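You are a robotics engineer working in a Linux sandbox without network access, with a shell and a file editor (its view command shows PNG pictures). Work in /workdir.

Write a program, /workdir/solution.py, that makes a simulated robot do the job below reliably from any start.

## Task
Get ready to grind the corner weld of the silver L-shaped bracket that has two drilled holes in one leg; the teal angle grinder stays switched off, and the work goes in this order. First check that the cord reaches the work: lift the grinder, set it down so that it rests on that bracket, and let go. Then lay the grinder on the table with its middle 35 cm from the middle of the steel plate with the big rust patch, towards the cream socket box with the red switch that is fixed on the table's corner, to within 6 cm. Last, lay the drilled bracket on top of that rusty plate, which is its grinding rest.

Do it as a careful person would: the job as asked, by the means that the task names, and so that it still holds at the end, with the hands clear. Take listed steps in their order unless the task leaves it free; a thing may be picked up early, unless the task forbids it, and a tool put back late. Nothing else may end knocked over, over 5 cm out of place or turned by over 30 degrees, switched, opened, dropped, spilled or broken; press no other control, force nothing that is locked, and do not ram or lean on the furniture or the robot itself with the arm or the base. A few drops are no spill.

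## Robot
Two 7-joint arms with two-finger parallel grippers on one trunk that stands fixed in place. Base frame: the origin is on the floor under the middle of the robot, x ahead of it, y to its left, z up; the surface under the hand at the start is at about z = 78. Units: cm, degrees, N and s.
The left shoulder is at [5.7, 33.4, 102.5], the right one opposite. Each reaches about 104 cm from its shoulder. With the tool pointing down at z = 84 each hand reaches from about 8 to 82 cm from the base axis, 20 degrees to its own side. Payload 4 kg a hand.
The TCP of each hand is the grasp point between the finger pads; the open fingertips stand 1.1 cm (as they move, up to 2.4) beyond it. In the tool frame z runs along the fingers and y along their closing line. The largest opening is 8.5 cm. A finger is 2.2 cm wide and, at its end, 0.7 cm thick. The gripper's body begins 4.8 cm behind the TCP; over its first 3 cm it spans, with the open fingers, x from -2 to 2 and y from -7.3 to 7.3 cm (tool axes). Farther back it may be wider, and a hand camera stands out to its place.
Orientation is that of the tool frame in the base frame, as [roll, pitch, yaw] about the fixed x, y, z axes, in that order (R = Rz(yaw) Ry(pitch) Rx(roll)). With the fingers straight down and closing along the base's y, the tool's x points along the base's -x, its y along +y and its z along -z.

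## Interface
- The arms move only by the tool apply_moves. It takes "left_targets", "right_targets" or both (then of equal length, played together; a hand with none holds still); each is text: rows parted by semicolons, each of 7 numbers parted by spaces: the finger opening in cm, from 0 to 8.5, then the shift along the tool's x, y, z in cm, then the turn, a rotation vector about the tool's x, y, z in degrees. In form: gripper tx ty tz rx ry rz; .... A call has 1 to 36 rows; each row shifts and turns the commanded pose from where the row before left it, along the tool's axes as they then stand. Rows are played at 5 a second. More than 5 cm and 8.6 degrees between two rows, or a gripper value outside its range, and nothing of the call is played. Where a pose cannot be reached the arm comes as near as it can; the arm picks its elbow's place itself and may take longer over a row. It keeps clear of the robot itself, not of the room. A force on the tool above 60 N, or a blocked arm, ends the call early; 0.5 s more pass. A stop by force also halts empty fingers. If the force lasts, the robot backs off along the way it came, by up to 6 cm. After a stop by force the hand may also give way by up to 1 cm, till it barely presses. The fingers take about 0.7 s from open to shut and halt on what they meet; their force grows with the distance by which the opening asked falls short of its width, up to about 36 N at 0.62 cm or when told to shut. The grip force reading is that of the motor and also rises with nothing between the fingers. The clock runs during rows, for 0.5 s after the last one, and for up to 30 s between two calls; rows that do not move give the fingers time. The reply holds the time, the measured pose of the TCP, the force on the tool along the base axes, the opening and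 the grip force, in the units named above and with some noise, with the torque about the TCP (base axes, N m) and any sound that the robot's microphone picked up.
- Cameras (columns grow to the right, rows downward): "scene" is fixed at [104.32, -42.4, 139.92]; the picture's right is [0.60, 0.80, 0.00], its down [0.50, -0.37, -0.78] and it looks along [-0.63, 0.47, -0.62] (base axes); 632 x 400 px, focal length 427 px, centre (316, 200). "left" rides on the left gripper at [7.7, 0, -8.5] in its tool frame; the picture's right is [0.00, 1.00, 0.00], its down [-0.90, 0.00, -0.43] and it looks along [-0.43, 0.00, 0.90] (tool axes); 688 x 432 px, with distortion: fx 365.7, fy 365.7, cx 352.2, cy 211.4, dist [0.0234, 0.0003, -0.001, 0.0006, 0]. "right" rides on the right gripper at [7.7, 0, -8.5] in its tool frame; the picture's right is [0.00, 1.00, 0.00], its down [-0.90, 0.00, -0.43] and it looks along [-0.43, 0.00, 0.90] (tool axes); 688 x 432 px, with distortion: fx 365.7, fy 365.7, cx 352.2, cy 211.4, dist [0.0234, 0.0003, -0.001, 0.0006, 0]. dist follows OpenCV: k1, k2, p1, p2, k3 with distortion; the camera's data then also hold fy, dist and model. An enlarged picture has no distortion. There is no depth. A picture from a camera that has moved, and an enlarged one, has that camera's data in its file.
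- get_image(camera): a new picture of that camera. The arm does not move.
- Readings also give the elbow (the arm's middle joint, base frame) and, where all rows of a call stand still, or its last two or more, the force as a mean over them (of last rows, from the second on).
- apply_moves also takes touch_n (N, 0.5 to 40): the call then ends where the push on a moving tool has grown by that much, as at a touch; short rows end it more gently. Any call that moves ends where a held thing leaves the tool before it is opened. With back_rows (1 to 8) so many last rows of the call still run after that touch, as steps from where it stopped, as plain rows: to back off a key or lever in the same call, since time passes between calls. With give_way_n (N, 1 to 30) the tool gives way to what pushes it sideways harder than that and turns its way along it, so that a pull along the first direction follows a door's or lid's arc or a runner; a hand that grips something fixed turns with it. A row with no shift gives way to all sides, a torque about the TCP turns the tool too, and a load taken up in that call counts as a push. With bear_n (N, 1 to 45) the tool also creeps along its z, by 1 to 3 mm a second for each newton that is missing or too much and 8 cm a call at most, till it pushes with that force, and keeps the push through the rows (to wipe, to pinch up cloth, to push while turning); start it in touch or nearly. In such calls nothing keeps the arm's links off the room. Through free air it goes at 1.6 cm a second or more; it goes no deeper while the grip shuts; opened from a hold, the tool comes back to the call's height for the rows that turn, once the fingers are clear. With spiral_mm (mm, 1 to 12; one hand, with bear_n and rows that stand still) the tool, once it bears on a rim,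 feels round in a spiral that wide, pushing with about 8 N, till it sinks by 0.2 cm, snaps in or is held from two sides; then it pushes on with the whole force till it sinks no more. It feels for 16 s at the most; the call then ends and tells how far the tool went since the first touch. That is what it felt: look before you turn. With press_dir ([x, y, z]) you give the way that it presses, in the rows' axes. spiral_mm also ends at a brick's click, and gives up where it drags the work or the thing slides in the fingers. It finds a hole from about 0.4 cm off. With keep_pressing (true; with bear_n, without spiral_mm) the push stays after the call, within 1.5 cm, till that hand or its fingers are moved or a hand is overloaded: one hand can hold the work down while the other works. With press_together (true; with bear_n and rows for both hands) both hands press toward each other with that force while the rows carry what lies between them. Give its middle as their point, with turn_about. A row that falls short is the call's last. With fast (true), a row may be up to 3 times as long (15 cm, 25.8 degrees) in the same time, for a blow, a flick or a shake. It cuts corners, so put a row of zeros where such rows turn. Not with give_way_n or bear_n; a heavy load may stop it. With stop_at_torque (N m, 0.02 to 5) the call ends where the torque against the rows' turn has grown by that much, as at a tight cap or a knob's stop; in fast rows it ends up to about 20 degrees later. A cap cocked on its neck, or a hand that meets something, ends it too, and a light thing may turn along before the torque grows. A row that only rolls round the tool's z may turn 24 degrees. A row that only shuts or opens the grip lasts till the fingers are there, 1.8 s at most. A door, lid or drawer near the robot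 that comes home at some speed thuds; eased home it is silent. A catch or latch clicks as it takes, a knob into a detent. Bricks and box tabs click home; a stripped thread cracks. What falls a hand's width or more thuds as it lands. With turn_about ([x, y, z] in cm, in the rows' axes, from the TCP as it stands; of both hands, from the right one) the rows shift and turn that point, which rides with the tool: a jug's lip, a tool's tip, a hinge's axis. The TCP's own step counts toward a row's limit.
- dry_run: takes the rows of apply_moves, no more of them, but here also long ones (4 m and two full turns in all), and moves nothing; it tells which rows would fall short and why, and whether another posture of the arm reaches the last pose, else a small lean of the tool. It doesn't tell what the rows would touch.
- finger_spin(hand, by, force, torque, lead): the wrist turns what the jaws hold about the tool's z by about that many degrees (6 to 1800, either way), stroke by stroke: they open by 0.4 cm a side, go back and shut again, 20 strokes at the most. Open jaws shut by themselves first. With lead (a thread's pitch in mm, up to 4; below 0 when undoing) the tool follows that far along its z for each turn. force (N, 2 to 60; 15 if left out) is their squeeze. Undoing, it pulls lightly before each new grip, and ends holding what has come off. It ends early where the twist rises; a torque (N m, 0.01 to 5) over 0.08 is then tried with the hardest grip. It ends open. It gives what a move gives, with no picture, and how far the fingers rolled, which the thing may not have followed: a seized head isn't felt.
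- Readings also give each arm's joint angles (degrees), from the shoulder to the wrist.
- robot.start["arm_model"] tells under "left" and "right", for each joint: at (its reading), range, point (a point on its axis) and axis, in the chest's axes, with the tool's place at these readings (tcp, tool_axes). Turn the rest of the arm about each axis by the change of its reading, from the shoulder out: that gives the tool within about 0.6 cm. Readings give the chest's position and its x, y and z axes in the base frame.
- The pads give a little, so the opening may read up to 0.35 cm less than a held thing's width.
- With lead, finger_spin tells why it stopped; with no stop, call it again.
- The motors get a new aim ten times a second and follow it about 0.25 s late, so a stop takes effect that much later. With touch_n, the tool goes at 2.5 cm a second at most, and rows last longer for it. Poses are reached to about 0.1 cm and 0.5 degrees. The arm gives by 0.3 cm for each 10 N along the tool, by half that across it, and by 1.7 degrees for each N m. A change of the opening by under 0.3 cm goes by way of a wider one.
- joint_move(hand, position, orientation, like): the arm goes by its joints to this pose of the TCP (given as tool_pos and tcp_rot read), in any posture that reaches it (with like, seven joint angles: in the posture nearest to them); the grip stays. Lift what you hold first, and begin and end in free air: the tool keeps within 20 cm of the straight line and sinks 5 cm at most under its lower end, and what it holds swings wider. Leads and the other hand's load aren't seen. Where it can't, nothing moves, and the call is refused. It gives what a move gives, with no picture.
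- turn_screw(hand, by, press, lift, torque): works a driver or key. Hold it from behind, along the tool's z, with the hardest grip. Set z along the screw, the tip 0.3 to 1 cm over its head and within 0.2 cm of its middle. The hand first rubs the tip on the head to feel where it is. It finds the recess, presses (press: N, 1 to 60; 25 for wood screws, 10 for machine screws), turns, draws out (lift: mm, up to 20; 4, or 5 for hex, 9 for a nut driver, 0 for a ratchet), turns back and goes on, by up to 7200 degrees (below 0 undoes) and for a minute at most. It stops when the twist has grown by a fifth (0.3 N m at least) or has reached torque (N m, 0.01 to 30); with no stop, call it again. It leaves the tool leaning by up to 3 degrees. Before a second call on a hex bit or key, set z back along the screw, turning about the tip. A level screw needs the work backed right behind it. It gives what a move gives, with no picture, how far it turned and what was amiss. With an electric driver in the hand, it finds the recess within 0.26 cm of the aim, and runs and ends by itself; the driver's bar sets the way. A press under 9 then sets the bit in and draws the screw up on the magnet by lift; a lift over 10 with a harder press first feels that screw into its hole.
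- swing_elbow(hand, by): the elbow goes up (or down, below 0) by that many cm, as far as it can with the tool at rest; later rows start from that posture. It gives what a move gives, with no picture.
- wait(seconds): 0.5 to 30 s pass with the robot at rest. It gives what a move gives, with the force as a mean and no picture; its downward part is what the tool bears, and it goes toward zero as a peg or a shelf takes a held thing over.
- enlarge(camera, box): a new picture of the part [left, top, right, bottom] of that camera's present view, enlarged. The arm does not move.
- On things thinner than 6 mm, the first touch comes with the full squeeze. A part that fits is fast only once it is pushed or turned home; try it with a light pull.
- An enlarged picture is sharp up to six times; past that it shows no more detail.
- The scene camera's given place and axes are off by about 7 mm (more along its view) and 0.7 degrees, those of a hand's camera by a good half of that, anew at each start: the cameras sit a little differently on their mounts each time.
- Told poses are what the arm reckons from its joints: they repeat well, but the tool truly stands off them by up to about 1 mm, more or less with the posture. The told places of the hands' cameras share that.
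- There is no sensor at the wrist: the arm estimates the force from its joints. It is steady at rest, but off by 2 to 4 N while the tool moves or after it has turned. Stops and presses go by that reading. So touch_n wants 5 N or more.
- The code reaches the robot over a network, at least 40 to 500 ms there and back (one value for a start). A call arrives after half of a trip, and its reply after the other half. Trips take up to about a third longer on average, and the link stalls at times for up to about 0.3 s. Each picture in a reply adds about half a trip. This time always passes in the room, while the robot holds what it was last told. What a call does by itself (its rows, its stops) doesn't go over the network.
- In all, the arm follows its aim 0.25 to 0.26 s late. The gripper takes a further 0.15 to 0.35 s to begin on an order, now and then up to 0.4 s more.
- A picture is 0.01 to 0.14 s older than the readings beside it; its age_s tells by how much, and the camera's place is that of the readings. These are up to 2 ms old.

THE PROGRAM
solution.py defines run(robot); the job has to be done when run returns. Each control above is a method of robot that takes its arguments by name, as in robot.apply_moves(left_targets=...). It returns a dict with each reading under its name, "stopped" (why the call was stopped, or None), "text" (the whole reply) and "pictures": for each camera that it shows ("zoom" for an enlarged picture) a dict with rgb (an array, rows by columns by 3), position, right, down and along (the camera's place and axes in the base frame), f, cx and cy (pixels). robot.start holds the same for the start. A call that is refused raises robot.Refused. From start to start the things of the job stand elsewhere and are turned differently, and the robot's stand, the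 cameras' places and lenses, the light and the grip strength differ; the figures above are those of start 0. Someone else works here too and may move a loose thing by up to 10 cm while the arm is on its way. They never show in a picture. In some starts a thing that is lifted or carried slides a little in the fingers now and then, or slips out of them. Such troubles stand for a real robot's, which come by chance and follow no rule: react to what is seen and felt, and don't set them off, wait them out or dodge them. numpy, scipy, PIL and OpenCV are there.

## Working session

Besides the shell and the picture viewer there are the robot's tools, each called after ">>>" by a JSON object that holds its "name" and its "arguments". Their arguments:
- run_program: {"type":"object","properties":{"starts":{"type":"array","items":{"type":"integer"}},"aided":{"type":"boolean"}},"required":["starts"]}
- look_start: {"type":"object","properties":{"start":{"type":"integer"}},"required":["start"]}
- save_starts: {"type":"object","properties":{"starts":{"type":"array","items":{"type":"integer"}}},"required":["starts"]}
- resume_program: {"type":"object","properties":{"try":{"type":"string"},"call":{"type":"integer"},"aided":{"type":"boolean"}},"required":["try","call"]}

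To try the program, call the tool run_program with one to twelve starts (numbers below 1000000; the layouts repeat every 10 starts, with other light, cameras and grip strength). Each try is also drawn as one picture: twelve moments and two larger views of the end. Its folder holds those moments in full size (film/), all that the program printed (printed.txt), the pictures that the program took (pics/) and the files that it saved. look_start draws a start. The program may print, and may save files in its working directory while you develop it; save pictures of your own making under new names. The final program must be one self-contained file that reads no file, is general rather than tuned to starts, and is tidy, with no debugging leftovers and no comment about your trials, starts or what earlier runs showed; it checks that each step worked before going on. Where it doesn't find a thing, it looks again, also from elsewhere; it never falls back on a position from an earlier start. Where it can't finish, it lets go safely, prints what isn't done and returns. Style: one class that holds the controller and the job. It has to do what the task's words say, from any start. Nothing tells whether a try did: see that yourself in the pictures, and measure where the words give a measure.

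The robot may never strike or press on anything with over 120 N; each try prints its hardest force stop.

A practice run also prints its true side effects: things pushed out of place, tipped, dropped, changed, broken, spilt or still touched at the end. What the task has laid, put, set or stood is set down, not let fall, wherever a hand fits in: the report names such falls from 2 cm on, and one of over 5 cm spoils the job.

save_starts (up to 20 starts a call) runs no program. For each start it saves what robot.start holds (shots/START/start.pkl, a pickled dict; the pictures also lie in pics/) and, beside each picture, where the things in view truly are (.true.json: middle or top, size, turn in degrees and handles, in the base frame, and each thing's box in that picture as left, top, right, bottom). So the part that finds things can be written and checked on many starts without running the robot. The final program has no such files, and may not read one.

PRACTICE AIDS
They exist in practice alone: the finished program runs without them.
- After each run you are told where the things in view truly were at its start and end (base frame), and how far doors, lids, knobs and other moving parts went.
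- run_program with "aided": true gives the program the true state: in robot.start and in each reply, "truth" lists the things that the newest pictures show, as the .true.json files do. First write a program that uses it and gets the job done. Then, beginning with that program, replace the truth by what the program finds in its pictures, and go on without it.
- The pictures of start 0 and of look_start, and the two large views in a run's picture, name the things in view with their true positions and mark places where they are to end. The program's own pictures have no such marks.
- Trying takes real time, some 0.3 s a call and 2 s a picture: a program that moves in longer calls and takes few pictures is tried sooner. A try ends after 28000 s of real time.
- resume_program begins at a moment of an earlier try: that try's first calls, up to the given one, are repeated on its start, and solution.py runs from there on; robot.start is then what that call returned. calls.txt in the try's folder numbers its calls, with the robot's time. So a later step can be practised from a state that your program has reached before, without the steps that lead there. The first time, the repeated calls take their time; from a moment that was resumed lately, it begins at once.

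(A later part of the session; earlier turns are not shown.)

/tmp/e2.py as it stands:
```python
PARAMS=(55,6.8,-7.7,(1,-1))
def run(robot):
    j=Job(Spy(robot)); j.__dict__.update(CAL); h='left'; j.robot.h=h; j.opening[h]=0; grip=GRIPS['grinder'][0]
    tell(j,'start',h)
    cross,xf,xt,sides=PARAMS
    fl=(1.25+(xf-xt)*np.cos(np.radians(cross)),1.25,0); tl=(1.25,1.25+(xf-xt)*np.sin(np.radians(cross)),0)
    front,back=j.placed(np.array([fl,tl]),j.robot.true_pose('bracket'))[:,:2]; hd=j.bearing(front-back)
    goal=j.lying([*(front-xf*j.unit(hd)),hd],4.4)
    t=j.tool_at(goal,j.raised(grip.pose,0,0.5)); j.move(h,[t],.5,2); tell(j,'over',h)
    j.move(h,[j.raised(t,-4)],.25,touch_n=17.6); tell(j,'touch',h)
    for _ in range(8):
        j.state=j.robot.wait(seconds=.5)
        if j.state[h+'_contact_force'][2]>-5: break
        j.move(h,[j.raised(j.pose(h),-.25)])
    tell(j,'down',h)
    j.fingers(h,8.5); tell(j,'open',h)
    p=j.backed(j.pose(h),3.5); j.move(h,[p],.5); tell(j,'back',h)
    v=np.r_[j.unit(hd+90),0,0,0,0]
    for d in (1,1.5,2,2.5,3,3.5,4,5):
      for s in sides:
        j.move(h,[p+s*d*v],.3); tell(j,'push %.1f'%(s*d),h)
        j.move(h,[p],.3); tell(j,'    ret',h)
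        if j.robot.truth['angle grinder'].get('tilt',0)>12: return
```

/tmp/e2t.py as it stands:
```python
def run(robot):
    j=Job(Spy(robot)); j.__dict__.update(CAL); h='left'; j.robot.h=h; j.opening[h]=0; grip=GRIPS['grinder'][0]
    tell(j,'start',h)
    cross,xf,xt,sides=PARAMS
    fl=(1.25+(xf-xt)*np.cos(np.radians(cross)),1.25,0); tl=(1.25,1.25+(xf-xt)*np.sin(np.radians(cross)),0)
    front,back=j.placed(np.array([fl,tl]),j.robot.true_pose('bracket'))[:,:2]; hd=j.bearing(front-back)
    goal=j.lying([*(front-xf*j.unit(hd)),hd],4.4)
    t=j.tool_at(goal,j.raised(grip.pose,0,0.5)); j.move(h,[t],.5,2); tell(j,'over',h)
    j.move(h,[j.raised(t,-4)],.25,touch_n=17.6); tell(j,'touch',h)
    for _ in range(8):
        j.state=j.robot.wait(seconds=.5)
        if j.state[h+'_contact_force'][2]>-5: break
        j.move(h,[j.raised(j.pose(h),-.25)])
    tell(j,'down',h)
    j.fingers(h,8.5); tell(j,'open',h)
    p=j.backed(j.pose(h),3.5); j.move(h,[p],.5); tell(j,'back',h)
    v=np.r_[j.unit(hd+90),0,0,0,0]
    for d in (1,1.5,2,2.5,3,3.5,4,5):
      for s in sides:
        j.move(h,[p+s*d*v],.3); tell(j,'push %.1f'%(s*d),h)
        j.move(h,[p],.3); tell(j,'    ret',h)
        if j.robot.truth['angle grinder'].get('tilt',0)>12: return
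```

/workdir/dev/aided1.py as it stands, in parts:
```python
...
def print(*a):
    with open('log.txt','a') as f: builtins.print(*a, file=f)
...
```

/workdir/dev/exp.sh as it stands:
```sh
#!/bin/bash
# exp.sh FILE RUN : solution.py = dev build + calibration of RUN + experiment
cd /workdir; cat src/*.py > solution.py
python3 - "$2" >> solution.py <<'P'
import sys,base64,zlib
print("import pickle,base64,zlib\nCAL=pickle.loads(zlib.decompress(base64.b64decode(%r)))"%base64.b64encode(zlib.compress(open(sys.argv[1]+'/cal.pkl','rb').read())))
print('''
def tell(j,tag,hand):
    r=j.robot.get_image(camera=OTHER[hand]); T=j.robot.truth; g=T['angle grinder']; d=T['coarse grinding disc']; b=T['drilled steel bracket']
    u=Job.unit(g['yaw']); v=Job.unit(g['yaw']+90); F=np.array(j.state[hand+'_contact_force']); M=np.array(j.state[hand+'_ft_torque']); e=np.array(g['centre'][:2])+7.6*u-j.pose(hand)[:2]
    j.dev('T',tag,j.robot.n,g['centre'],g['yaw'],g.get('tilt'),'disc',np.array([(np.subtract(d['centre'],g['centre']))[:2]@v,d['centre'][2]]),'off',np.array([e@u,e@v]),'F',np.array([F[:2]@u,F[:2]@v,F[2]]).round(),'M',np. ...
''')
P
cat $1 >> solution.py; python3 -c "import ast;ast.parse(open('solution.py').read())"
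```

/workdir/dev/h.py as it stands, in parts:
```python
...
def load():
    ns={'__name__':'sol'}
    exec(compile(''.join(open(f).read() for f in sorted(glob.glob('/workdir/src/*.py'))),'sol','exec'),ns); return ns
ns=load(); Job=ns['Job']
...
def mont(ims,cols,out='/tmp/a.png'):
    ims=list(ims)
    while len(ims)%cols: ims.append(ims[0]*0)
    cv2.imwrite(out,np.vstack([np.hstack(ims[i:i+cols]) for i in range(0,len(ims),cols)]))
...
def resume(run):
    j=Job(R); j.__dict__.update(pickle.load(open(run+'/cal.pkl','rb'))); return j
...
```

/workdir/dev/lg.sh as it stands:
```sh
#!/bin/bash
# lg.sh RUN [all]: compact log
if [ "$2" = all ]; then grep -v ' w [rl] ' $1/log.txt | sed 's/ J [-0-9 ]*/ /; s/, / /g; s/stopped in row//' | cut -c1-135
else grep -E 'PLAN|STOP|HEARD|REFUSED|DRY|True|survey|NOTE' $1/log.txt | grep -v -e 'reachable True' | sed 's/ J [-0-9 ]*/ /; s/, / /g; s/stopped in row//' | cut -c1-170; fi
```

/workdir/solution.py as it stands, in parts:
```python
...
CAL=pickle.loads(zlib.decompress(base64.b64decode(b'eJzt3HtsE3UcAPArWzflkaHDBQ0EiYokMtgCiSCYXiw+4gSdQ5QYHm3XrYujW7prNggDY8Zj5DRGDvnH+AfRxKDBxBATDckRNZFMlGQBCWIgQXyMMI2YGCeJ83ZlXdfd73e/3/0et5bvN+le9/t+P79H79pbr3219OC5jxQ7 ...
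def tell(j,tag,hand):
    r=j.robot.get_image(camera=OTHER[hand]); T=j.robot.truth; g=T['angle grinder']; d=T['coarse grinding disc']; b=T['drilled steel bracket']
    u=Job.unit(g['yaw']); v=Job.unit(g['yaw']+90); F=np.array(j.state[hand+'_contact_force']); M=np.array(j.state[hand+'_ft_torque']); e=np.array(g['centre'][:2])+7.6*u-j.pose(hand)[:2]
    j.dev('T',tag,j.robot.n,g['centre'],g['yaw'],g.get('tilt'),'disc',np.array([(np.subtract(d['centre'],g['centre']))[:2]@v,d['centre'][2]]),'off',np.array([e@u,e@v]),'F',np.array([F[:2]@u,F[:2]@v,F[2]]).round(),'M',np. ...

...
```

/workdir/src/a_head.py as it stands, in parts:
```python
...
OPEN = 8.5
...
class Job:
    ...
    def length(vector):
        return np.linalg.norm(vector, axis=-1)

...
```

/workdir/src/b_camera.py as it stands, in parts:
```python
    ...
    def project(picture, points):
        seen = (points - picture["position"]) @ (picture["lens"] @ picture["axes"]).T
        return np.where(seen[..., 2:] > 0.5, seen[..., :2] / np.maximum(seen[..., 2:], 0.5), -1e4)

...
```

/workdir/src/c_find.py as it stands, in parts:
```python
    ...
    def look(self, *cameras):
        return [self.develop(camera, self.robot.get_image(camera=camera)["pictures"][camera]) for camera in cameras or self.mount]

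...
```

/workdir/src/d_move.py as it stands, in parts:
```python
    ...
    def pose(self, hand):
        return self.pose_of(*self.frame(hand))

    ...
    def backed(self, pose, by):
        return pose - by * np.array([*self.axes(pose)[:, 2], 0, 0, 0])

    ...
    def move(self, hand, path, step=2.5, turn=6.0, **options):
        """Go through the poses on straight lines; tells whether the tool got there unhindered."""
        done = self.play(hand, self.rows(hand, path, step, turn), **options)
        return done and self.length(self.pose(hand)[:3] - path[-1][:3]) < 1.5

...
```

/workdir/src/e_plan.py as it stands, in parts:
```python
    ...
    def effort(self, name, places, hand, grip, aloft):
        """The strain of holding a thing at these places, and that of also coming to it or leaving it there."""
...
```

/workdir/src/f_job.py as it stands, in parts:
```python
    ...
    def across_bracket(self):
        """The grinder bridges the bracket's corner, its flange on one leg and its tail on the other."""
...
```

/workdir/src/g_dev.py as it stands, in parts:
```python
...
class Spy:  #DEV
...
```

```bash
cd /workdir && grep -E '^T|HEARD' $(ls -d runs/020*)/log.txt | sed 's/, / /g' | cut -c1-170; (echo "PARAMS=(55,6.8,-7.7,(1,-1))"; cat /tmp/e2t.py) > /tmp/e2.py; dev/exp.sh /tmp/e2.py runs/018_start201
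```

```text
T start 1 [38.0 18.3 86.0] 136.0 0 disc [0.01 90.5] off [-0.12 0.0] F [-0.0 2.0 -16.0] M [-0.18 -0.42 -0.3] b -83.0
T over 3 [38.2 18.3 85.3] 137.0 4 disc [0.03 90.5] off [-0.08 0.04] F [1.0 2.0 -15.0] M [-0.46 -0.33 -0.21] b -83.0
T touch 5 [38.2 18.2 83.9] 137.0 3 disc [0.1 88.9] off [-0.05 0.02] F [0.0 -0.0 -15.0] M [0.28 -0.39 0.02] b -83.0
T down 11 [38.2 18.2 83.9] 137.0 3 disc [-0.04 88.9] off [-0.03 0.08] F [2.0 1.0 -3.0] M [0.12 -0.26 -0.16] b -83.0
T open 13 [38.2 18.1 83.9] 137.0 4 disc [0.17 88.9] off [-0.07 0.16] F [-1.0 1.0 -0.0] M [0.13 -0.05 -0.11] b -83.0
T back 15 [38.2 18.1 83.9] 137.0 4 disc [0.17 88.9] off [1.89 0.13] F [1.0 -0.0 -3.0] M [0.23 -0.11 -0.08] b -83.0
T push 1.0 17 [38.0 18.0 83.9] 138.0 4 disc [0.26 88.8] off [2.01 -0.55] F [-1.0 -5.0 -1.0] M [0.52 -0.15 0.11] b -83.0
T     ret 19 [38.0 18.0 83.9] 138.0 4 disc [0.26 88.8] off [2.09 0.33] F [-0.0 2.0 0.0] M [0.03 0.06 -0.24] b -83.0
T push 1.5 21 [37.9 17.8 83.9] 139.0 4 disc [0.26 88.8] off [1.93 -0.58] F [0.0 -5.0 -1.0] M [0.3 -0.03 0.12] b -83.0
T     ret 23 [37.9 17.8 83.9] 139.0 3 disc [0.06 88.8] off [2.04 0.44] F [-1.0 4.0 2.0] M [0.28 0.23 -0.18] b -83.0
T push 2.0 25 [37.7 17.5 83.8] 140.0 4 disc [0.35 88.8] off [1.88 -0.57] F [1.0 -3.0 0.0] M [0.37 -0.04 0.15] b -83.0
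T     ret 27 [37.9 17.8 83.9] 138.0 3 disc [0.11 88.9] off [1.91 0.41] F [2.0 7.0 1.0] M [0.16 -0.02 -0.26] b -83.0
T push 2.5 29 [37.5 17.2 83.8] 141.0 4 disc [0.08 88.8] off [1.85 -0.48] F [0.0 -6.0 -2.0] M [0.53 -0.26 0.19] b -83.0
T     ret 31 [37.9 17.5 83.9] 138.0 3 disc [0.04 88.9] off [1.78 0.48] F [2.0 7.0 0.0] M [0.11 -0.08 -0.28] b -83.0
T push 3.0 33 [37.3 16.8 83.8] 142.0 4 disc [0.17 88.7] off [1.7 -0.44] F [1.0 -3.0 -0.0] M [0.15 0.02 0.17] b -83.0
T     ret 35 [38.0 17.4 83.8] 137.0 3 disc [0.17 88.8] off [1.59 0.41] F [1.0 7.0 1.0] M [0.1 -0.04 -0.15] b -83.0
T push 3.5 37 [37.1 16.3 83.9] 142.0 11 disc [0.73 88.5] off [1.49 -0.59] F [-1.0 -2.0 1.0] M [0.17 -0.21 0.02] b -83.0
T     ret 39 [38.2 17.2 83.8] 136.0 3 disc [0.15 88.8] off [1.27 0.45] F [0.0 8.0 2.0] M [0.11 0.01 -0.39] b -83.0
T push 4.0 41 [37.1 15.8 83.8] 140.0 15 disc [1.19 88.3] off [1.25 -0.75] F [-0.0 -4.0 2.0] M [0.07 -0.04 -0.01] b -83.0
T     ret 43 [38.4 16.8 83.8] 135.0 3 disc [0.21 88.8] off [0.83 0.34] F [-0.0 7.0 -1.0] M [-0.01 -0.1 -0.26] b -83.0
#44 240.4 a l 31.04 18.57 86.83 137.3 -35.5 F 2 0 -2 w 8.53 0 J 73 54 65 102 -26 85 -133  HEARD click
T push 5.0 45 [35.5 13.3 82.4] 123.0 16 disc [1.16 88.2] off [0.75 -0.87] F [-1.0 -2.0 -2.0] M [0.33 -0.04 -0.09] b -83.0
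T     ret 47 [36.8 15.4 82.3] 119.0 10 disc [0.48 88.3] off [0.65 0.39] F [-5.0 9.0 -1.0] M [0.13 -0.11 -0.4] b -85.0
```

>>> {"name": "resume_program", "arguments": {"try": "018_start201", "call": 68, "aided": true}}

```text
start 201: the program ran to its end; ended at 300 s after 79 calls; force stops 0; side effects: grinder/cap is still touched; picture: runs/021_start201/film.png
truly, at the start (base frame, cm): angle grinder middle [79.5, -20.0, 81.3], turned 177.0 degrees; drilled steel bracket middle [33.5, 15.0, 79.3], turned -83.0 degrees; work table top [60.0, 10.0, 78.0], turned -90.0 degrees; rusty base plate middle [57.1, 17.4, 78.4], turned -90.0 degrees; fine grinding disc middle [50.0, -50.0, 78.9], turned -90.0 degrees; steel bracket middle [50.7, 44.1, 79.3], turned -83.0 degrees; coarse grinding disc middle [68.1, -19.4, 86.3], turned 177.0 degrees
truly, at the end (base frame, cm): angle grinder middle [40.9, 17.4, 82.0], turned 122.0 degrees; drilled steel bracket middle [38.1, 20.8, 79.3], turned -87.0 degrees; work table top [60.0, 10.0, 78.0], turned -90.0 degrees; rusty base plate middle [57.1, 17.4, 78.4], turned -90.0 degrees; coarse grinding disc middle [34.2, 26.3, 87.5], turned 122.0 degrees; steel bracket middle [50.7, 44.1, 79.3], turned -83.0 degrees; fine grinding disc middle [50.0, -50.0, 78.9], turned -90.0 degrees
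truly, parts that move: grinder switch slides from 0 (shut) to 10 (open) mm: 0 at the start, 0 to 0 on the way, 0 at the end
```

```bash
cd /workdir && grep -E '^T|HEARD' $(ls -d runs/021*)/log.txt | sed 's/, / /g' | cut -c1-170
```

```text
T start 1 [38.0 18.3 86.0] 136.0 0 disc [0.01 90.5] off [-0.12 0.0] F [-0.0 2.0 -16.0] M [-0.18 -0.42 -0.3] b -83.0
T over 3 [40.0 18.6 85.5] 132.0 4 disc [0.09 90.7] off [-0.05 0.0] F [2.0 3.0 -16.0] M [-0.49 -0.35 -0.34] b -83.0
T touch 5 [40.0 18.5 83.9] 132.0 3 disc [0.03 88.9] off [-0.02 0.01] F [0.0 -0.0 -13.0] M [0.12 -0.11 0.07] b -83.0
T down 11 [40.0 18.5 83.9] 132.0 3 disc [0.03 88.9] off [-0.0 0.06] F [1.0 2.0 0.0] M [0.01 -0.14 0.09] b -83.0
T open 13 [40.0 18.5 83.9] 132.0 3 disc [-0.04 88.9] off [0.01 0.11] F [-0.0 -1.0 4.0] M [0.18 0.14 -0.02] b -83.0
T back 15 [40.0 18.5 83.9] 132.0 3 disc [-0.04 88.9] off [2.02 0.05] F [0.0 -1.0 0.0] M [0.39 0.03 0.03] b -83.0
T push 1.0 17 [39.8 18.3 83.9] 132.0 4 disc [0.24 88.9] off [1.94 -0.52] F [-0.0 -6.0 -2.0] M [0.48 -0.22 0.17] b -83.0
T     ret 19 [39.8 18.4 83.9] 132.0 3 disc [0.31 88.9] off [2.26 0.11] F [-0.0 0.0 1.0] M [0.12 0.08 -0.06] b -83.0
T push -1.0 21 [40.1 18.6 83.9] 130.0 3 disc [-0.0 88.9] off [1.96 0.49] F [-1.0 5.0 2.0] M [0.16 -0.06 -0.26] b -83.0
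T     ret 23 [40.1 18.6 83.9] 130.0 3 disc [-0.0 88.9] off [2.15 -0.04] F [-1.0 -3.0 0.0] M [0.5 -0.16 0.26] b -83.0
T push 1.5 25 [39.6 18.0 83.9] 134.0 4 disc [0.06 88.9] off [1.91 -0.48] F [-1.0 -5.0 2.0] M [0.24 -0.2 0.18] b -83.0
T     ret 27 [39.7 18.1 83.9] 133.0 3 disc [0.19 88.9] off [2.02 0.36] F [1.0 3.0 3.0] M [0.12 0.26 -0.08] b -83.0
T push -1.5 29 [40.6 18.6 83.9] 126.0 3 disc [0.01 88.9] off [1.59 0.41] F [-0.0 5.0 1.0] M [0.11 0.0 -0.24] b -83.0
T     ret 31 [40.5 18.5 83.9] 127.0 3 disc [0.09 88.9] off [1.84 -0.37] F [2.0 -7.0 2.0] M [0.36 -0.01 0.18] b -83.0
T push 2.0 33 [39.7 17.3 83.9] 137.0 3 disc [0.31 88.8] off [1.36 -0.52] F [-0.0 -5.0 1.0] M [0.23 0.05 0.27] b -83.0
T     ret 35 [40.1 17.6 83.9] 132.0 3 disc [0.24 88.9] off [1.3 0.34] F [1.0 5.0 1.0] M [0.17 -0.18 -0.11] b -83.0
T push -2.0 37 [41.3 18.2 83.9] 124.0 3 disc [0.05 88.9] off [0.86 0.3] F [-0.0 6.0 2.0] M [0.01 -0.06 -0.21] b -83.0
T     ret 39 [41.0 17.8 83.9] 127.0 3 disc [0.17 88.9] off [0.93 -0.42] F [1.0 -7.0 0.0] M [0.39 -0.03 0.11] b -83.0
T push 2.5 41 [40.0 16.5 83.9] 139.0 4 disc [0.19 88.7] off [0.62 -0.41] F [-0.0 -4.0 1.0] M [0.34 -0.21 0.16] b -83.0
T     ret 43 [40.6 17.0 83.9] 131.0 3 disc [0.16 88.8] off [0.4 0.38] F [1.0 4.0 1.0] M [-0.02 0.03 -0.11] b -83.0
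T push -2.5 45 [42.0 17.5 83.9] 122.0 3 disc [0.09 88.9] off [-0.06 0.27] F [-2.0 7.0 1.0] M [0.13 -0.06 -0.14] b -83.0
T     ret 47 [41.5 17.4 83.9] 127.0 3 disc [0.17 88.8] off [0.32 -0.5] F [-0.0 -6.0 0.0] M [0.4 0.06 0.21] b -83.0
T push 3.0 49 [39.9 15.7 83.9] 136.0 6 disc [0.44 88.6] off [0.02 -0.56] F [-3.0 -5.0 -1.0] M [0.17 -0.16 0.23] b -83.0
T     ret 51 [40.2 16.3 83.9] 127.0 3 disc [0.17 88.8] off [0.07 0.36] F [1.0 7.0 2.0] M [0.0 -0.08 -0.37] b -83.0
T push -3.0 53 [42.6 17.9 83.9] 122.0 3 disc [0.09 88.9] off [-0.18 0.24] F [-2.0 5.0 2.0] M [0.25 -0.06 -0.41] b -83.0
T     ret 55 [41.8 17.5 83.9] 130.0 3 disc [0.15 88.8] off [0.16 -0.5] F [0.0 -7.0 0.0] M [0.37 0.02 0.06] b -83.0
T push 3.5 57 [39.5 15.3 83.8] 136.0 6 disc [0.44 88.5] off [-0.03 -0.55] F [0.0 -6.0 -2.0] M [0.22 -0.11 0.34] b -83.0
T     ret 59 [40.2 16.1 83.9] 125.0 3 disc [0.15 88.8] off [0.02 0.29] F [-0.0 5.0 1.0] M [0.03 -0.02 -0.08] b -83.0
T push -3.5 61 [42.8 18.1 84.0] 122.0 3 disc [0.09 88.9] off [-0.16 0.24] F [-3.0 8.0 4.0] M [0.38 -0.06 -0.33] b -83.0
T     ret 63 [42.0 17.7 83.9] 131.0 3 disc [0.23 88.8] off [0.08 -0.55] F [-1.0 -6.0 1.0] M [0.35 -0.1 0.01] b -83.0
T push 4.0 65 [39.2 15.1 83.8] 136.0 6 disc [0.37 88.5] off [0.06 -0.55] F [-1.0 -8.0 -2.0] M [-0.04 -0.23 0.29] b -83.0
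T     ret 67 [40.2 15.9 83.9] 123.0 3 disc [0.19 88.8] off [-0.11 0.24] F [-1.0 4.0 1.0] M [0.09 -0.2 -0.15] b -83.0
T push -4.0 69 [43.2 18.3 84.0] 122.0 3 disc [0.03 88.9] off [-0.2 0.27] F [-1.0 7.0 5.0] M [0.24 0.31 -0.34] b -83.0
T     ret 71 [42.1 17.8 83.9] 132.0 3 disc [0.1 88.8] off [0.13 -0.5] F [-0.0 -6.0 1.0] M [0.44 -0.22 0.27] b -83.0
#72 285.9 a l 32.62 19.17 86.68 132.4 -36.1 F 4 1 0 w 8.57 0 J 72 54 64 101 -24 84 -130  HEARD click
T push 5.0 73 [38.1 14.0 83.5] 131.0 7 disc [0.67 88.0] off [0.1 -0.74] F [-2.0 -4.0 -0.0] M [0.35 -0.2 0.2] b -83.0
T     ret 75 [40.3 15.7 83.7] 127.0 2 disc [-0.23 88.2] off [-0.11 0.57] F [-2.0 7.0 0.0] M [0.07 -0.0 -0.27] b -86.0
T push -5.0 77 [44.3 19.5 83.7] 126.0 1 disc [-0.02 88.2] off [-0.21 0.4] F [-1.0 8.0 -1.0] M [0.26 0.17 -0.25] b -87.0
#78 299.8 a l 36.69 22.79 86.56 133.2 -36.2 F 6 -2 -7 w 8.57 0 J 65 56 64 98 -23 83 -126  HEARD click
T     ret 79 [40.9 17.4 82.0] 122.0 13 disc [0.97 87.5] off [0.8 -0.71] F [-5.0 -4.0 -7.0] M [0.59 0.01 0.18] b -87.0
```

```bash
cd /workdir && cat > /tmp/e1.py <<'E'
def run(robot):
    j=Job(Spy(robot)); j.__dict__.update(CAL); h='left'; j.robot.h=h
    if j.pose(h)[2]<88:
        j.move(h,[j.backed(j.pose(h),11)],1.2)
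    tell(j,'back',h)
E
dev/exp.sh /tmp/e1.py runs/018_start201
```

```text
(no output)
```

>>> {"name": "resume_program", "arguments": {"try": "018_start201", "call": 78, "aided": true}}

```text
start 201: the program ran to its end; ended at 201 s after 2 calls; force stops 0; side effects: none; picture: runs/022_start201/film.png
truly, at the start (base frame, cm): angle grinder middle [79.5, -20.0, 81.3], turned 177.0 degrees; drilled steel bracket middle [33.5, 15.0, 79.3], turned -83.0 degrees; work table top [60.0, 10.0, 78.0], turned -90.0 degrees; rusty base plate middle [57.1, 17.4, 78.4], turned -90.0 degrees; fine grinding disc middle [50.0, -50.0, 78.9], turned -90.0 degrees; steel bracket middle [50.7, 44.1, 79.3], turned -83.0 degrees; coarse grinding disc middle [68.1, -19.4, 86.3], turned 177.0 degrees
truly, at the end (base frame, cm): angle grinder middle [33.4, 9.3, 81.8], turned 130.0 degrees; drilled steel bracket middle [33.4, 16.0, 79.3], turned -83.0 degrees; work table top [60.0, 10.0, 78.0], turned -90.0 degrees; rusty base plate middle [57.1, 17.4, 78.4], turned -90.0 degrees; grinder switch middle [33.0, 11.5, 85.2], slid to -0.0 (shut 0.0, open 1.0); coarse grinding disc middle [22.7, 15.3, 83.6], turned 130.0 degrees; steel bracket middle [50.7, 44.1, 79.3], turned -83.0 degrees; fine grinding disc middle [50.0, -50.0, 78.9], turned -90.0 degrees
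truly, parts that move: grinder switch slides from 0 (shut) to 10 (open) mm: -0 at the start, -0 to -0 on the way, -0 at the end
```

>>> {"name": "resume_program", "arguments": {"try": "018_start201", "call": 79, "aided": true}}

```text
start 201: the program ran to its end; ended at 201 s after 1 calls; force stops 0; side effects: grinder was dropped, not set down; picture: runs/023_start201/film.png
truly, at the start (base frame, cm): angle grinder middle [79.5, -20.0, 81.3], turned 177.0 degrees; drilled steel bracket middle [33.5, 15.0, 79.3], turned -83.0 degrees; work table top [60.0, 10.0, 78.0], turned -90.0 degrees; rusty base plate middle [57.1, 17.4, 78.4], turned -90.0 degrees; fine grinding disc middle [50.0, -50.0, 78.9], turned -90.0 degrees; steel bracket middle [50.7, 44.1, 79.3], turned -83.0 degrees; coarse grinding disc middle [68.1, -19.4, 86.3], turned 177.0 degrees
truly, at the end (base frame, cm): angle grinder middle [34.1, 9.5, 81.9], turned 127.0 degrees; drilled steel bracket middle [33.4, 15.1, 79.3], turned -84.0 degrees; work table top [60.0, 10.0, 78.0], turned -90.0 degrees; rusty base plate middle [57.1, 17.4, 78.4], turned -90.0 degrees; grinder switch middle [33.8, 11.7, 85.2], slid to -0.0 (shut 0.0, open 1.0); coarse grinding disc middle [23.7, 16.0, 83.5], turned 127.0 degrees; steel bracket middle [50.7, 44.1, 79.3], turned -83.0 degrees; fine grinding disc middle [50.0, -50.0, 78.9], turned -90.0 degrees
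truly, parts that move: grinder switch slides from 0 (shut) to 10 (open) mm: -0 at the start, -0 to -0 on the way, -0 at the end
```

```bash
cd /workdir && cat runs/022*/log.txt runs/023*/log.txt | sed 's/, / /g' | cut -c1-170; grep -E '^#(7[6-9]|80) ' runs/018_start201/log.txt
```

```text
#1 200.8 a l 36.82 19.2 92.51 136.8 -33.7 F 2 1 0 w 8.53 0 J 67 51 67 91 -22 93 -131  HEARD thud click
T back 2 [33.4 9.3 81.9] 130.0 78 disc [4.34 83.6] off [2.21 8.98] F [-0.0 -2.0 0.0] M [0.46 -0.07 0.08] b -83.0
T back 1 [34.1 9.5 81.9] 127.0 78 disc [4.39 83.5] off [1.55 8.06] F [1.0 -2.0 -1.0] M [0.43 -0.02 0.1] b -84.0
#76 193.2 a l 32.4 23.47 83.92 137.0 -33.3 F -2 0 -3 w 7.62 38 J 68 55 65 108 -28 76 -126  
#77 194.3 w l 32.41 23.47 83.92 137.0 -33.3 F -2 0 -2 w 7.62 39 J 68 55 65 108 -28 76 -126  
#78 197.3 a l 32.5 23.46 83.98 137.1 -33.6 F 2 -2 -4 w 8.53 0 J 68 55 65 108 -27 76 -126  
#79 200.8 a l 36.91 19.16 92.51 136.8 -33.9 F 1 2 -1 w 8.53 0 J 67 51 67 91 -22 94 -131  HEARD thud, click, click
#80 202.3 a l 36.82 19.27 101.98 136.6 -33.4 F 0 0 -2 w 8.53 0 J 68 44 71 83 -16 105 -132  
```

```bash
cd /workdir && cat > /tmp/e1.py <<'E'
def zoom(j,cam,c,r,tag):
    p=j.look(cam)[0]; px=j.project(p,c); w=r*p['lens'][0,0]/j.length(c-p['position'])
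    z=j.robot.enlarge(camera=cam,box=[int(max(v,0)) for v in (px[0]-w,px[1]-w*.7,px[0]+w,px[1]+w*.7)])['pictures']['zoom']['rgb']
    cv2.imwrite('z_%s_%s.png'%(tag,cam),cv2.resize(z[...,::-1],(640,448)))
def run(robot):
    j=Job(Spy(robot)); j.__dict__.update(CAL); h='left'; j.robot.h=h
    j.move(h,[j.backed(j.pose(h),3.3)],1.2)
    tell(j,'back',h)
    for cam in ('right','scene'): zoom(j,cam,j.pose(h)[:3],13,'a')
    j.look('left')
E
dev/exp.sh /tmp/e1.py runs/018_start201
```

```text
(no output)
```

>>> {"name": "resume_program", "arguments": {"try": "018_start201", "call": 78, "aided": true}}

```text
start 201: the program crashed; ended at 200 s after 4 calls; force stops 0; side effects: grinder/cap is still touched; picture: runs/024_start201/film.png
truly, at the start (base frame, cm): angle grinder middle [79.5, -20.0, 81.3], turned 177.0 degrees; drilled steel bracket middle [33.5, 15.0, 79.3], turned -83.0 degrees; work table top [60.0, 10.0, 78.0], turned -90.0 degrees; rusty base plate middle [57.1, 17.4, 78.4], turned -90.0 degrees; fine grinding disc middle [50.0, -50.0, 78.9], turned -90.0 degrees; steel bracket middle [50.7, 44.1, 79.3], turned -83.0 degrees; coarse grinding disc middle [68.1, -19.4, 86.3], turned 177.0 degrees
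truly, at the end (base frame, cm): angle grinder middle [38.6, 17.2, 85.0], turned 136.0 degrees; drilled steel bracket middle [33.5, 15.0, 79.3], turned -83.0 degrees; work table top [60.0, 10.0, 78.0], turned -90.0 degrees; rusty base plate middle [57.1, 17.4, 78.4], turned -90.0 degrees; coarse grinding disc middle [31.0, 24.8, 91.3], turned 136.0 degrees; steel bracket middle [50.7, 44.1, 79.3], turned -83.0 degrees; fine grinding disc middle [50.0, -50.0, 78.9], turned -90.0 degrees
Traceback (most recent call last):
  File "solution.py", line 974, in run
    for cam in ('right','scene'): zoom(j,cam,j.pose(h)[:3],13,'a')
                                  ~~~~^^^^^^^^^^^^^^^^^^^^^^^^^^^^
  File "solution.py", line 968, in zoom
    z=j.robot.enlarge(camera=cam,box=[int(max(v,0)) for v in (px[0]-w,px[1]-w*.7,px[0]+w,px[1]+w*.7)])['pictures']['zoom']['rgb']
      ~~~~~~~~~~~~~~~^^^^^^^^^^^^^^^^^^^^^^^^^^^^^^^^^^^^^^^^^^^^^^^^^^^^^^^^^^^^^^^^^^^^^^^^^^^^^^^^^
  File "solution.py", line 951, in f
    Job.dev(None, '#%d' % self.n, r['time'], call[0], h[0], *r[h + '_tool_pos'], *r[h + '_tcp_rot'][:0:-1], 'F', *np.round(r[h + '_contact_force']).astype(int), 'w', r[h + '_gripper_width'], round(r[h + '_grasp_force']), 'J', *np.round(r[h + '_joint angles']).astype(int), 'STOP ' + r['stopped'][:40] if r['stopped'] else '', 'HEARD %s' % r['heard'] if r.get('heard') else '')  #DEV
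                                  ~^^^^^^^^
KeyError: 'time'
```

```bash
cd /workdir && cat runs/024*/log.txt | sed 's/, / /g' | cut -c1-170; python3 -c "
import sys; sys.path.insert(0,'dev')
from h import *
mont([np.clip(255*(cv2.imread(f)/255.)**.6,0,255).astype(np.uint8) for f in sorted(glob.glob('runs/024*/z_*.png'))],2)"
```

```text
#1 198.6 a l 33.65 22.28 85.75 136.9 -34.5 F -1 0 -17 w 8.53 0 J 68 55 65 103 -26 81 -128  
T back 2 [38.6 17.2 85.0] 136.0 9 disc [-0.19 91.3] off [0.51 0.22] F [1.0 1.0 -17.0] M [-0.09 -0.47 -0.28] b -83.0Traceback (most recent call last):
  File "<string>", line 4, in <module>
    mont([np.clip(255*(cv2.imread(f)/255.)**.6,0,255).astype(np.uint8) for f in sorted(glob.glob('runs/024*/z_*.png'))],2)
    ~~~~^^^^^^^^^^^^^^^^^^^^^^^^^^^^^^^^^^^^^^^^^^^^^^^^^^^^^^^^^^^^^^^^^^^^^^^^^^^^^^^^^^^^^^^^^^^^^^^^^^^^^^^^^^^^^^^^^^
  File "/workdir/dev/h.py", line 24, in mont
    cv2.imwrite(out,np.vstack([np.hstack(ims[i:i+cols]) for i in range(0,len(ims),cols)]))
                    ~~~~~~~~~^^^^^^^^^^^^^^^^^^^^^^^^^^^^^^^^^^^^^^^^^^^^^^^^^^^^^^^^^^^^
    return _nx.concatenate(arrs, 0, dtype=dtype, casting=casting)
           ~~~~~~~~~~~~~~~^^^^^^^^^^^^^^^^^^^^^^^^^^^^^^^^^^^^^^^
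ValueError: need at least one array to concatenate
```

View /tmp/a.png

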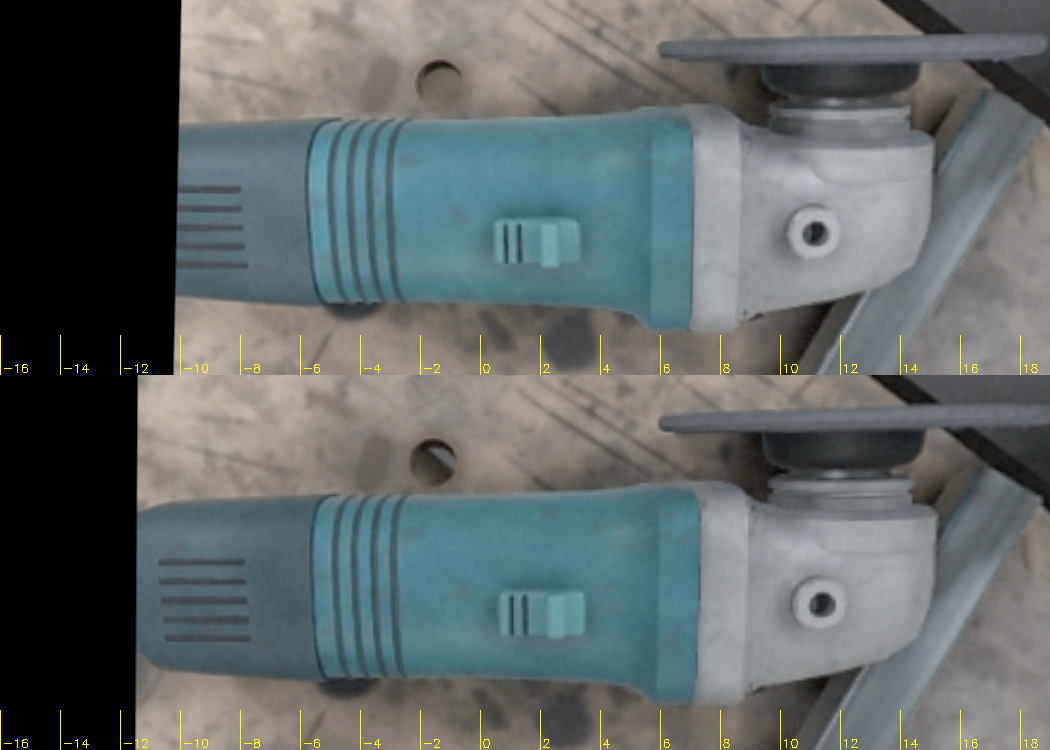

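```bash
cd /workdir
head -8 runs/018_start208/log.txt | cut -c1-150; tail -5 runs/018_start208/log.txt | cut -c1-170; python3 - <<'E'
import sys; sys.path.insert(0,'/workdir/dev')
from h import *
j=resume('runs/018_start208'); G=ns['GRIPS']['grinder']
pl=j.where['grinder'][[0,1,3]]
for h in ('right','left'):
    print(h,[np.round(j.effort('grinder',pl,h,g,False),2) for g in G])
    print([np.round(j.effort('grinder',g[[0,1,3]],h,G[0],True),2) for g,_ in j.across_bracket()])
import pickle
d=pickle.load(open('shots/8/start.pkl','rb')); print([(x['range']) for x in d['arm_model']['right']['joints']] if 'joints' in d['arm_model']['right'] else d['arm_model']['right'].keys())
E
```

```text
#1 3.9 j r 37.01 -30.02 117.01 149.9 -14.9 F 0 0 0 w 8.53 0 J -8 9 -7 75 -6 108 149  
#3 8.3 j r 55.04 -19.97 115.95 90.0 -32.1 F -2 2 1 w 8.53 0 J -16 27 -22 62 -22 91 86  
#5 13.7 j r 65.0 -25.97 114.02 9.9 -35.1 F -2 3 -2 w 8.53 0 J -11 16 -22 82 7 48 -2  
#7 16.4 j r 68.01 -47.05 116.03 -19.9 -49.7 F 1 4 -2 w 8.53 0 J -27 15 -24 90 33 31 -35  
#9 21.4 j r 45.98 -47.93 116.02 10.0 -25.1 F 0 3 -2 w 8.53 0 J -61 2 -29 89 -16 71 45  
#11 26.2 j r 40.03 -47.0 114.02 62.1 -65.0 F 0 5 2 w 8.53 0 J -85 27 -35 94 -43 95 121  
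#12 28.3 j l 37.0 30.03 117.06 -150.0 -15.0 F 0 2 1 w 8.53 0 J -17 10 -19 75 -5 108 147  
#14 32.4 j l 55.02 20.0 115.98 -90.0 -31.9 F -4 3 2 w 8.53 0 J -16 27 -21 61 -22 92 86  
#22 50.3 j l 40.0 46.93 114.05 -62.3 -65.1 F -5 2 2 w 8.53 0 J -86 26 -35 94 -43 95 121  
  find grinder [28.73, -29.34, 77.98, 83.64, 0.11, -0.3] 0.91/313 0.91/313 0.91/313 0.33/282 err [0.03, -0.04, -0.02, -0.36]
  find bracket [44.62, 26.02, 77.88, 186.55, 0.43, -0.2] 0.97/531 err [-0.16, -0.08, -0.12, -0.45]
  find plate [57.43, 8.82, 77.93, 90.06, -0.54, 0.98] 0.98/553 0.97/553 0.97/558 0.40/555 err [-0.07, 0.02, -0.07, 0.06]
survey 77.95 [97.0, -58.5] [75.17, -21.36] 0.04 82
right [array([1.27, 1.27]), array([0.81, 0.81]), array([1.04, 1.04]), array([0.62, 0.62])]
[array([1.59, 1.59]), array([1.69, 1.69])]
left [array([1.92, 2.82]), array([3.42, 4.26]), array([0.91, 1.05]), array([0.91, 0.91])]
[array([0.94, 1.  ]), array([0.75, 1.01])]
dict_keys(['at', 'range', 'point', 'axis', 'slides', 'tcp', 'tool_axes'])
```

```bash
cd /workdir && dev/lg.sh runs/018_start203 all | awk '/^#3[5-9] /{p=1} p' | grep -v -E 'stays (bracket|plate)' | head -52
```

```text
#37 110.7 a r 74.2 -22.03 81.42 56.0 -35.8 F 0 1 0 w 7.59 32 
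#38 113.2 a r 69.82 -23.34 81.42 41.4 -36.1 F 5 0 -5 w 7.59 32 
#39 115.0 a r 69.75 -23.18 82.34 40.9 -34.8 F 0 1 -19 w 7.59 32 
#40 116.7 a r 69.76 -23.42 84.3 40.9 -32.0 F 1 0 -17 w 7.59 32 
  stays grinder 0.87 75.6
hold [0.0 0.0 0.0 0.0 0.0 0.0] False False
#43 123.7 a r 50.25 -6.84 84.01 -17.7 -33.7 F 1 -1 -20 w 7.59 32 
  stays grinder 0.57 90.0
  find grinder [43.71 -4.97 79.99 -20.24 -3.25 0.05] 0.99/88 err [0.21 -0.37 -0.01 -2.24]
NOTE changed grinder [0.65 -0.44 -0.53 -2.16 -2.54 0.63]
hold [-0.6 0.51 0.23 2.18 -2.54 -0.51] False False
#46 126.0 a r 49.87 -6.12 83.95 -16.7 -31.5 F 0 -1 -19 w 7.59 32 
#47 129.9 a r 49.89 -6.14 81.38 -16.6 -29.1 F 0 1 -15 w 7.59 32 STOP  14 (right hand): the forc 
#49 132.0 a r 49.94 -6.13 81.39 -16.6 -29.1 F 2 0 -9 w 7.59 32 
#51 134.4 a r 49.91 -6.12 81.38 -16.7 -29.0 F -1 -1 -2 w 7.59 31 
#53 138.4 a r 49.7 -6.23 81.4 -16.5 -28.9 F 1 2 0 w 8.51 0 
#54 141.2 a r 44.72 -4.55 90.51 -16.5 -29.5 F 2 1 0 w 8.51 0 
#55 142.9 a r 44.57 -4.73 102.04 -17.0 -29.0 F 1 0 -1 w 8.51 0 
  find grinder [43.0 -4.15 78.01 -16.65 0.12 0.38] 0.96/217 err [-0.1 -0.15 0.01 0.35]
PLAN grinder 40.18 l0A>[44 13 -34]
#59 155.6 j r 40.0 -47.0 114.03 62.6 -64.9 F 2 2 1 w 8.51 0 
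#60 165.8 j l 43.49 -4.37 102.03 -16.5 -35.9 F 0 -5 4 w 8.51 0 
  find grinder [43.11 -4.13 78.04 -16.76 0.16 0.27] 0.97/216 err [0.01 -0.13 0.04 0.24]
#64 169.0 a l 43.68 -4.25 91.15 -16.9 -35.9 F -2 -5 3 w 8.51 0 
  find grinder [43.17 -4.13 78.04 -16.82 0.16 0.27] 0.92/54 err [0.07 -0.13 0.04 0.18]
#67 171.2 a l 45.44 -4.82 88.74 -16.8 -35.9 F -1 -5 3 w 8.51 0 
#68 176.9 a l 50.3 -6.36 81.87 -16.8 -36.2 F 0 0 0 w 8.51 0 STOP  23 (left hand): the force 
  stays grinder 0.96 83.4
#71 179.6 a l 50.27 -6.25 81.8 -16.8 -36.2 F -1 2 2 w 7.59 32 
#72 181.4 a l 50.23 -6.59 83.39 -17.0 -34.3 F -1 -2 0 w 7.59 32 
#73 183.2 a l 50.36 -5.99 85.48 -16.7 -33.3 F -1 1 -20 w 7.59 32 
  stays grinder 0.12 88.8
  find grinder [43.52 -4.18 79.51 -17.16 -4.71 0.61] 0.94/96 err [0.12 -0.18 0.11 -0.16]
NOTE changed grinder [0.43 -0.36 -2.53 -0.79 -4.4 0.11]
hold [-0.07 0.35 1.97 0.75 -4.41 -0.05] False False
#76 187.8 a l 50.19 8.81 87.97 -32.4 -28.4 F 0 1 -18 w 7.59 32 
  stays grinder 0.92 94.8
hold [-0.07 0.35 1.97 0.75 -4.41 -0.05] False False
#79 189.7 a l 50.07 8.82 87.83 -33.0 -29.5 F -2 0 -18 w 7.59 32 
#80 192.7 a l 50.07 8.88 86.11 -33.0 -28.6 F -1 0 -18 w 7.59 32 STOP  11 (left hand): the force 
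#82 194.9 a l 50.17 8.82 86.11 -33.1 -28.6 F 0 0 -14 w 7.59 32 
#84 197.1 a l 50.08 8.85 86.08 -33.3 -28.5 F -2 1 -6 w 7.59 31 
#86 200.9 a l 50.1 8.86 86.13 -33.2 -28.6 F 0 0 -1 w 8.51 0 
#87 203.6 a l 45.55 11.71 95.14 -33.0 -29.7 F 0 1 -1 w 8.51 0 
#88 205.0 a l 45.67 11.75 102.07 -32.7 -28.6 F 1 0 -1 w 8.51 0 
  find grinder [43.9 12.73 80.64 -33.63 -0.31 2.29] 0.94/208 err [0.1 -0.07 0.04 0.37]
PLAN grinder 97.27 l0A>[47 -5 -19] | r0A>[62 -17 -19] r0s>[78 -17 330]
#93 212.5 j l 44.26 12.37 102.05 -33.7 -36.1 F 0 1 -1 w 8.51 0 
  find grinder [43.88 12.72 80.64 -33.48 -0.34 2.38] 0.93/211 err [0.08 0.02 0.04 -0.48]
#97 215.4 a l 44.26 12.24 93.76 -33.5 -35.8 F 0 -1 -1 w 8.51 0 
  find grinder [43.95 12.69 80.64 -33.53 -0.34 2.38] 0.88/54 err [0.15 -0.01 0.04 -0.53]
#100 217.4 a l 45.76 11.34 91.4 -33.3 -36.2 F 0 1 -1 w 8.51 0 
```

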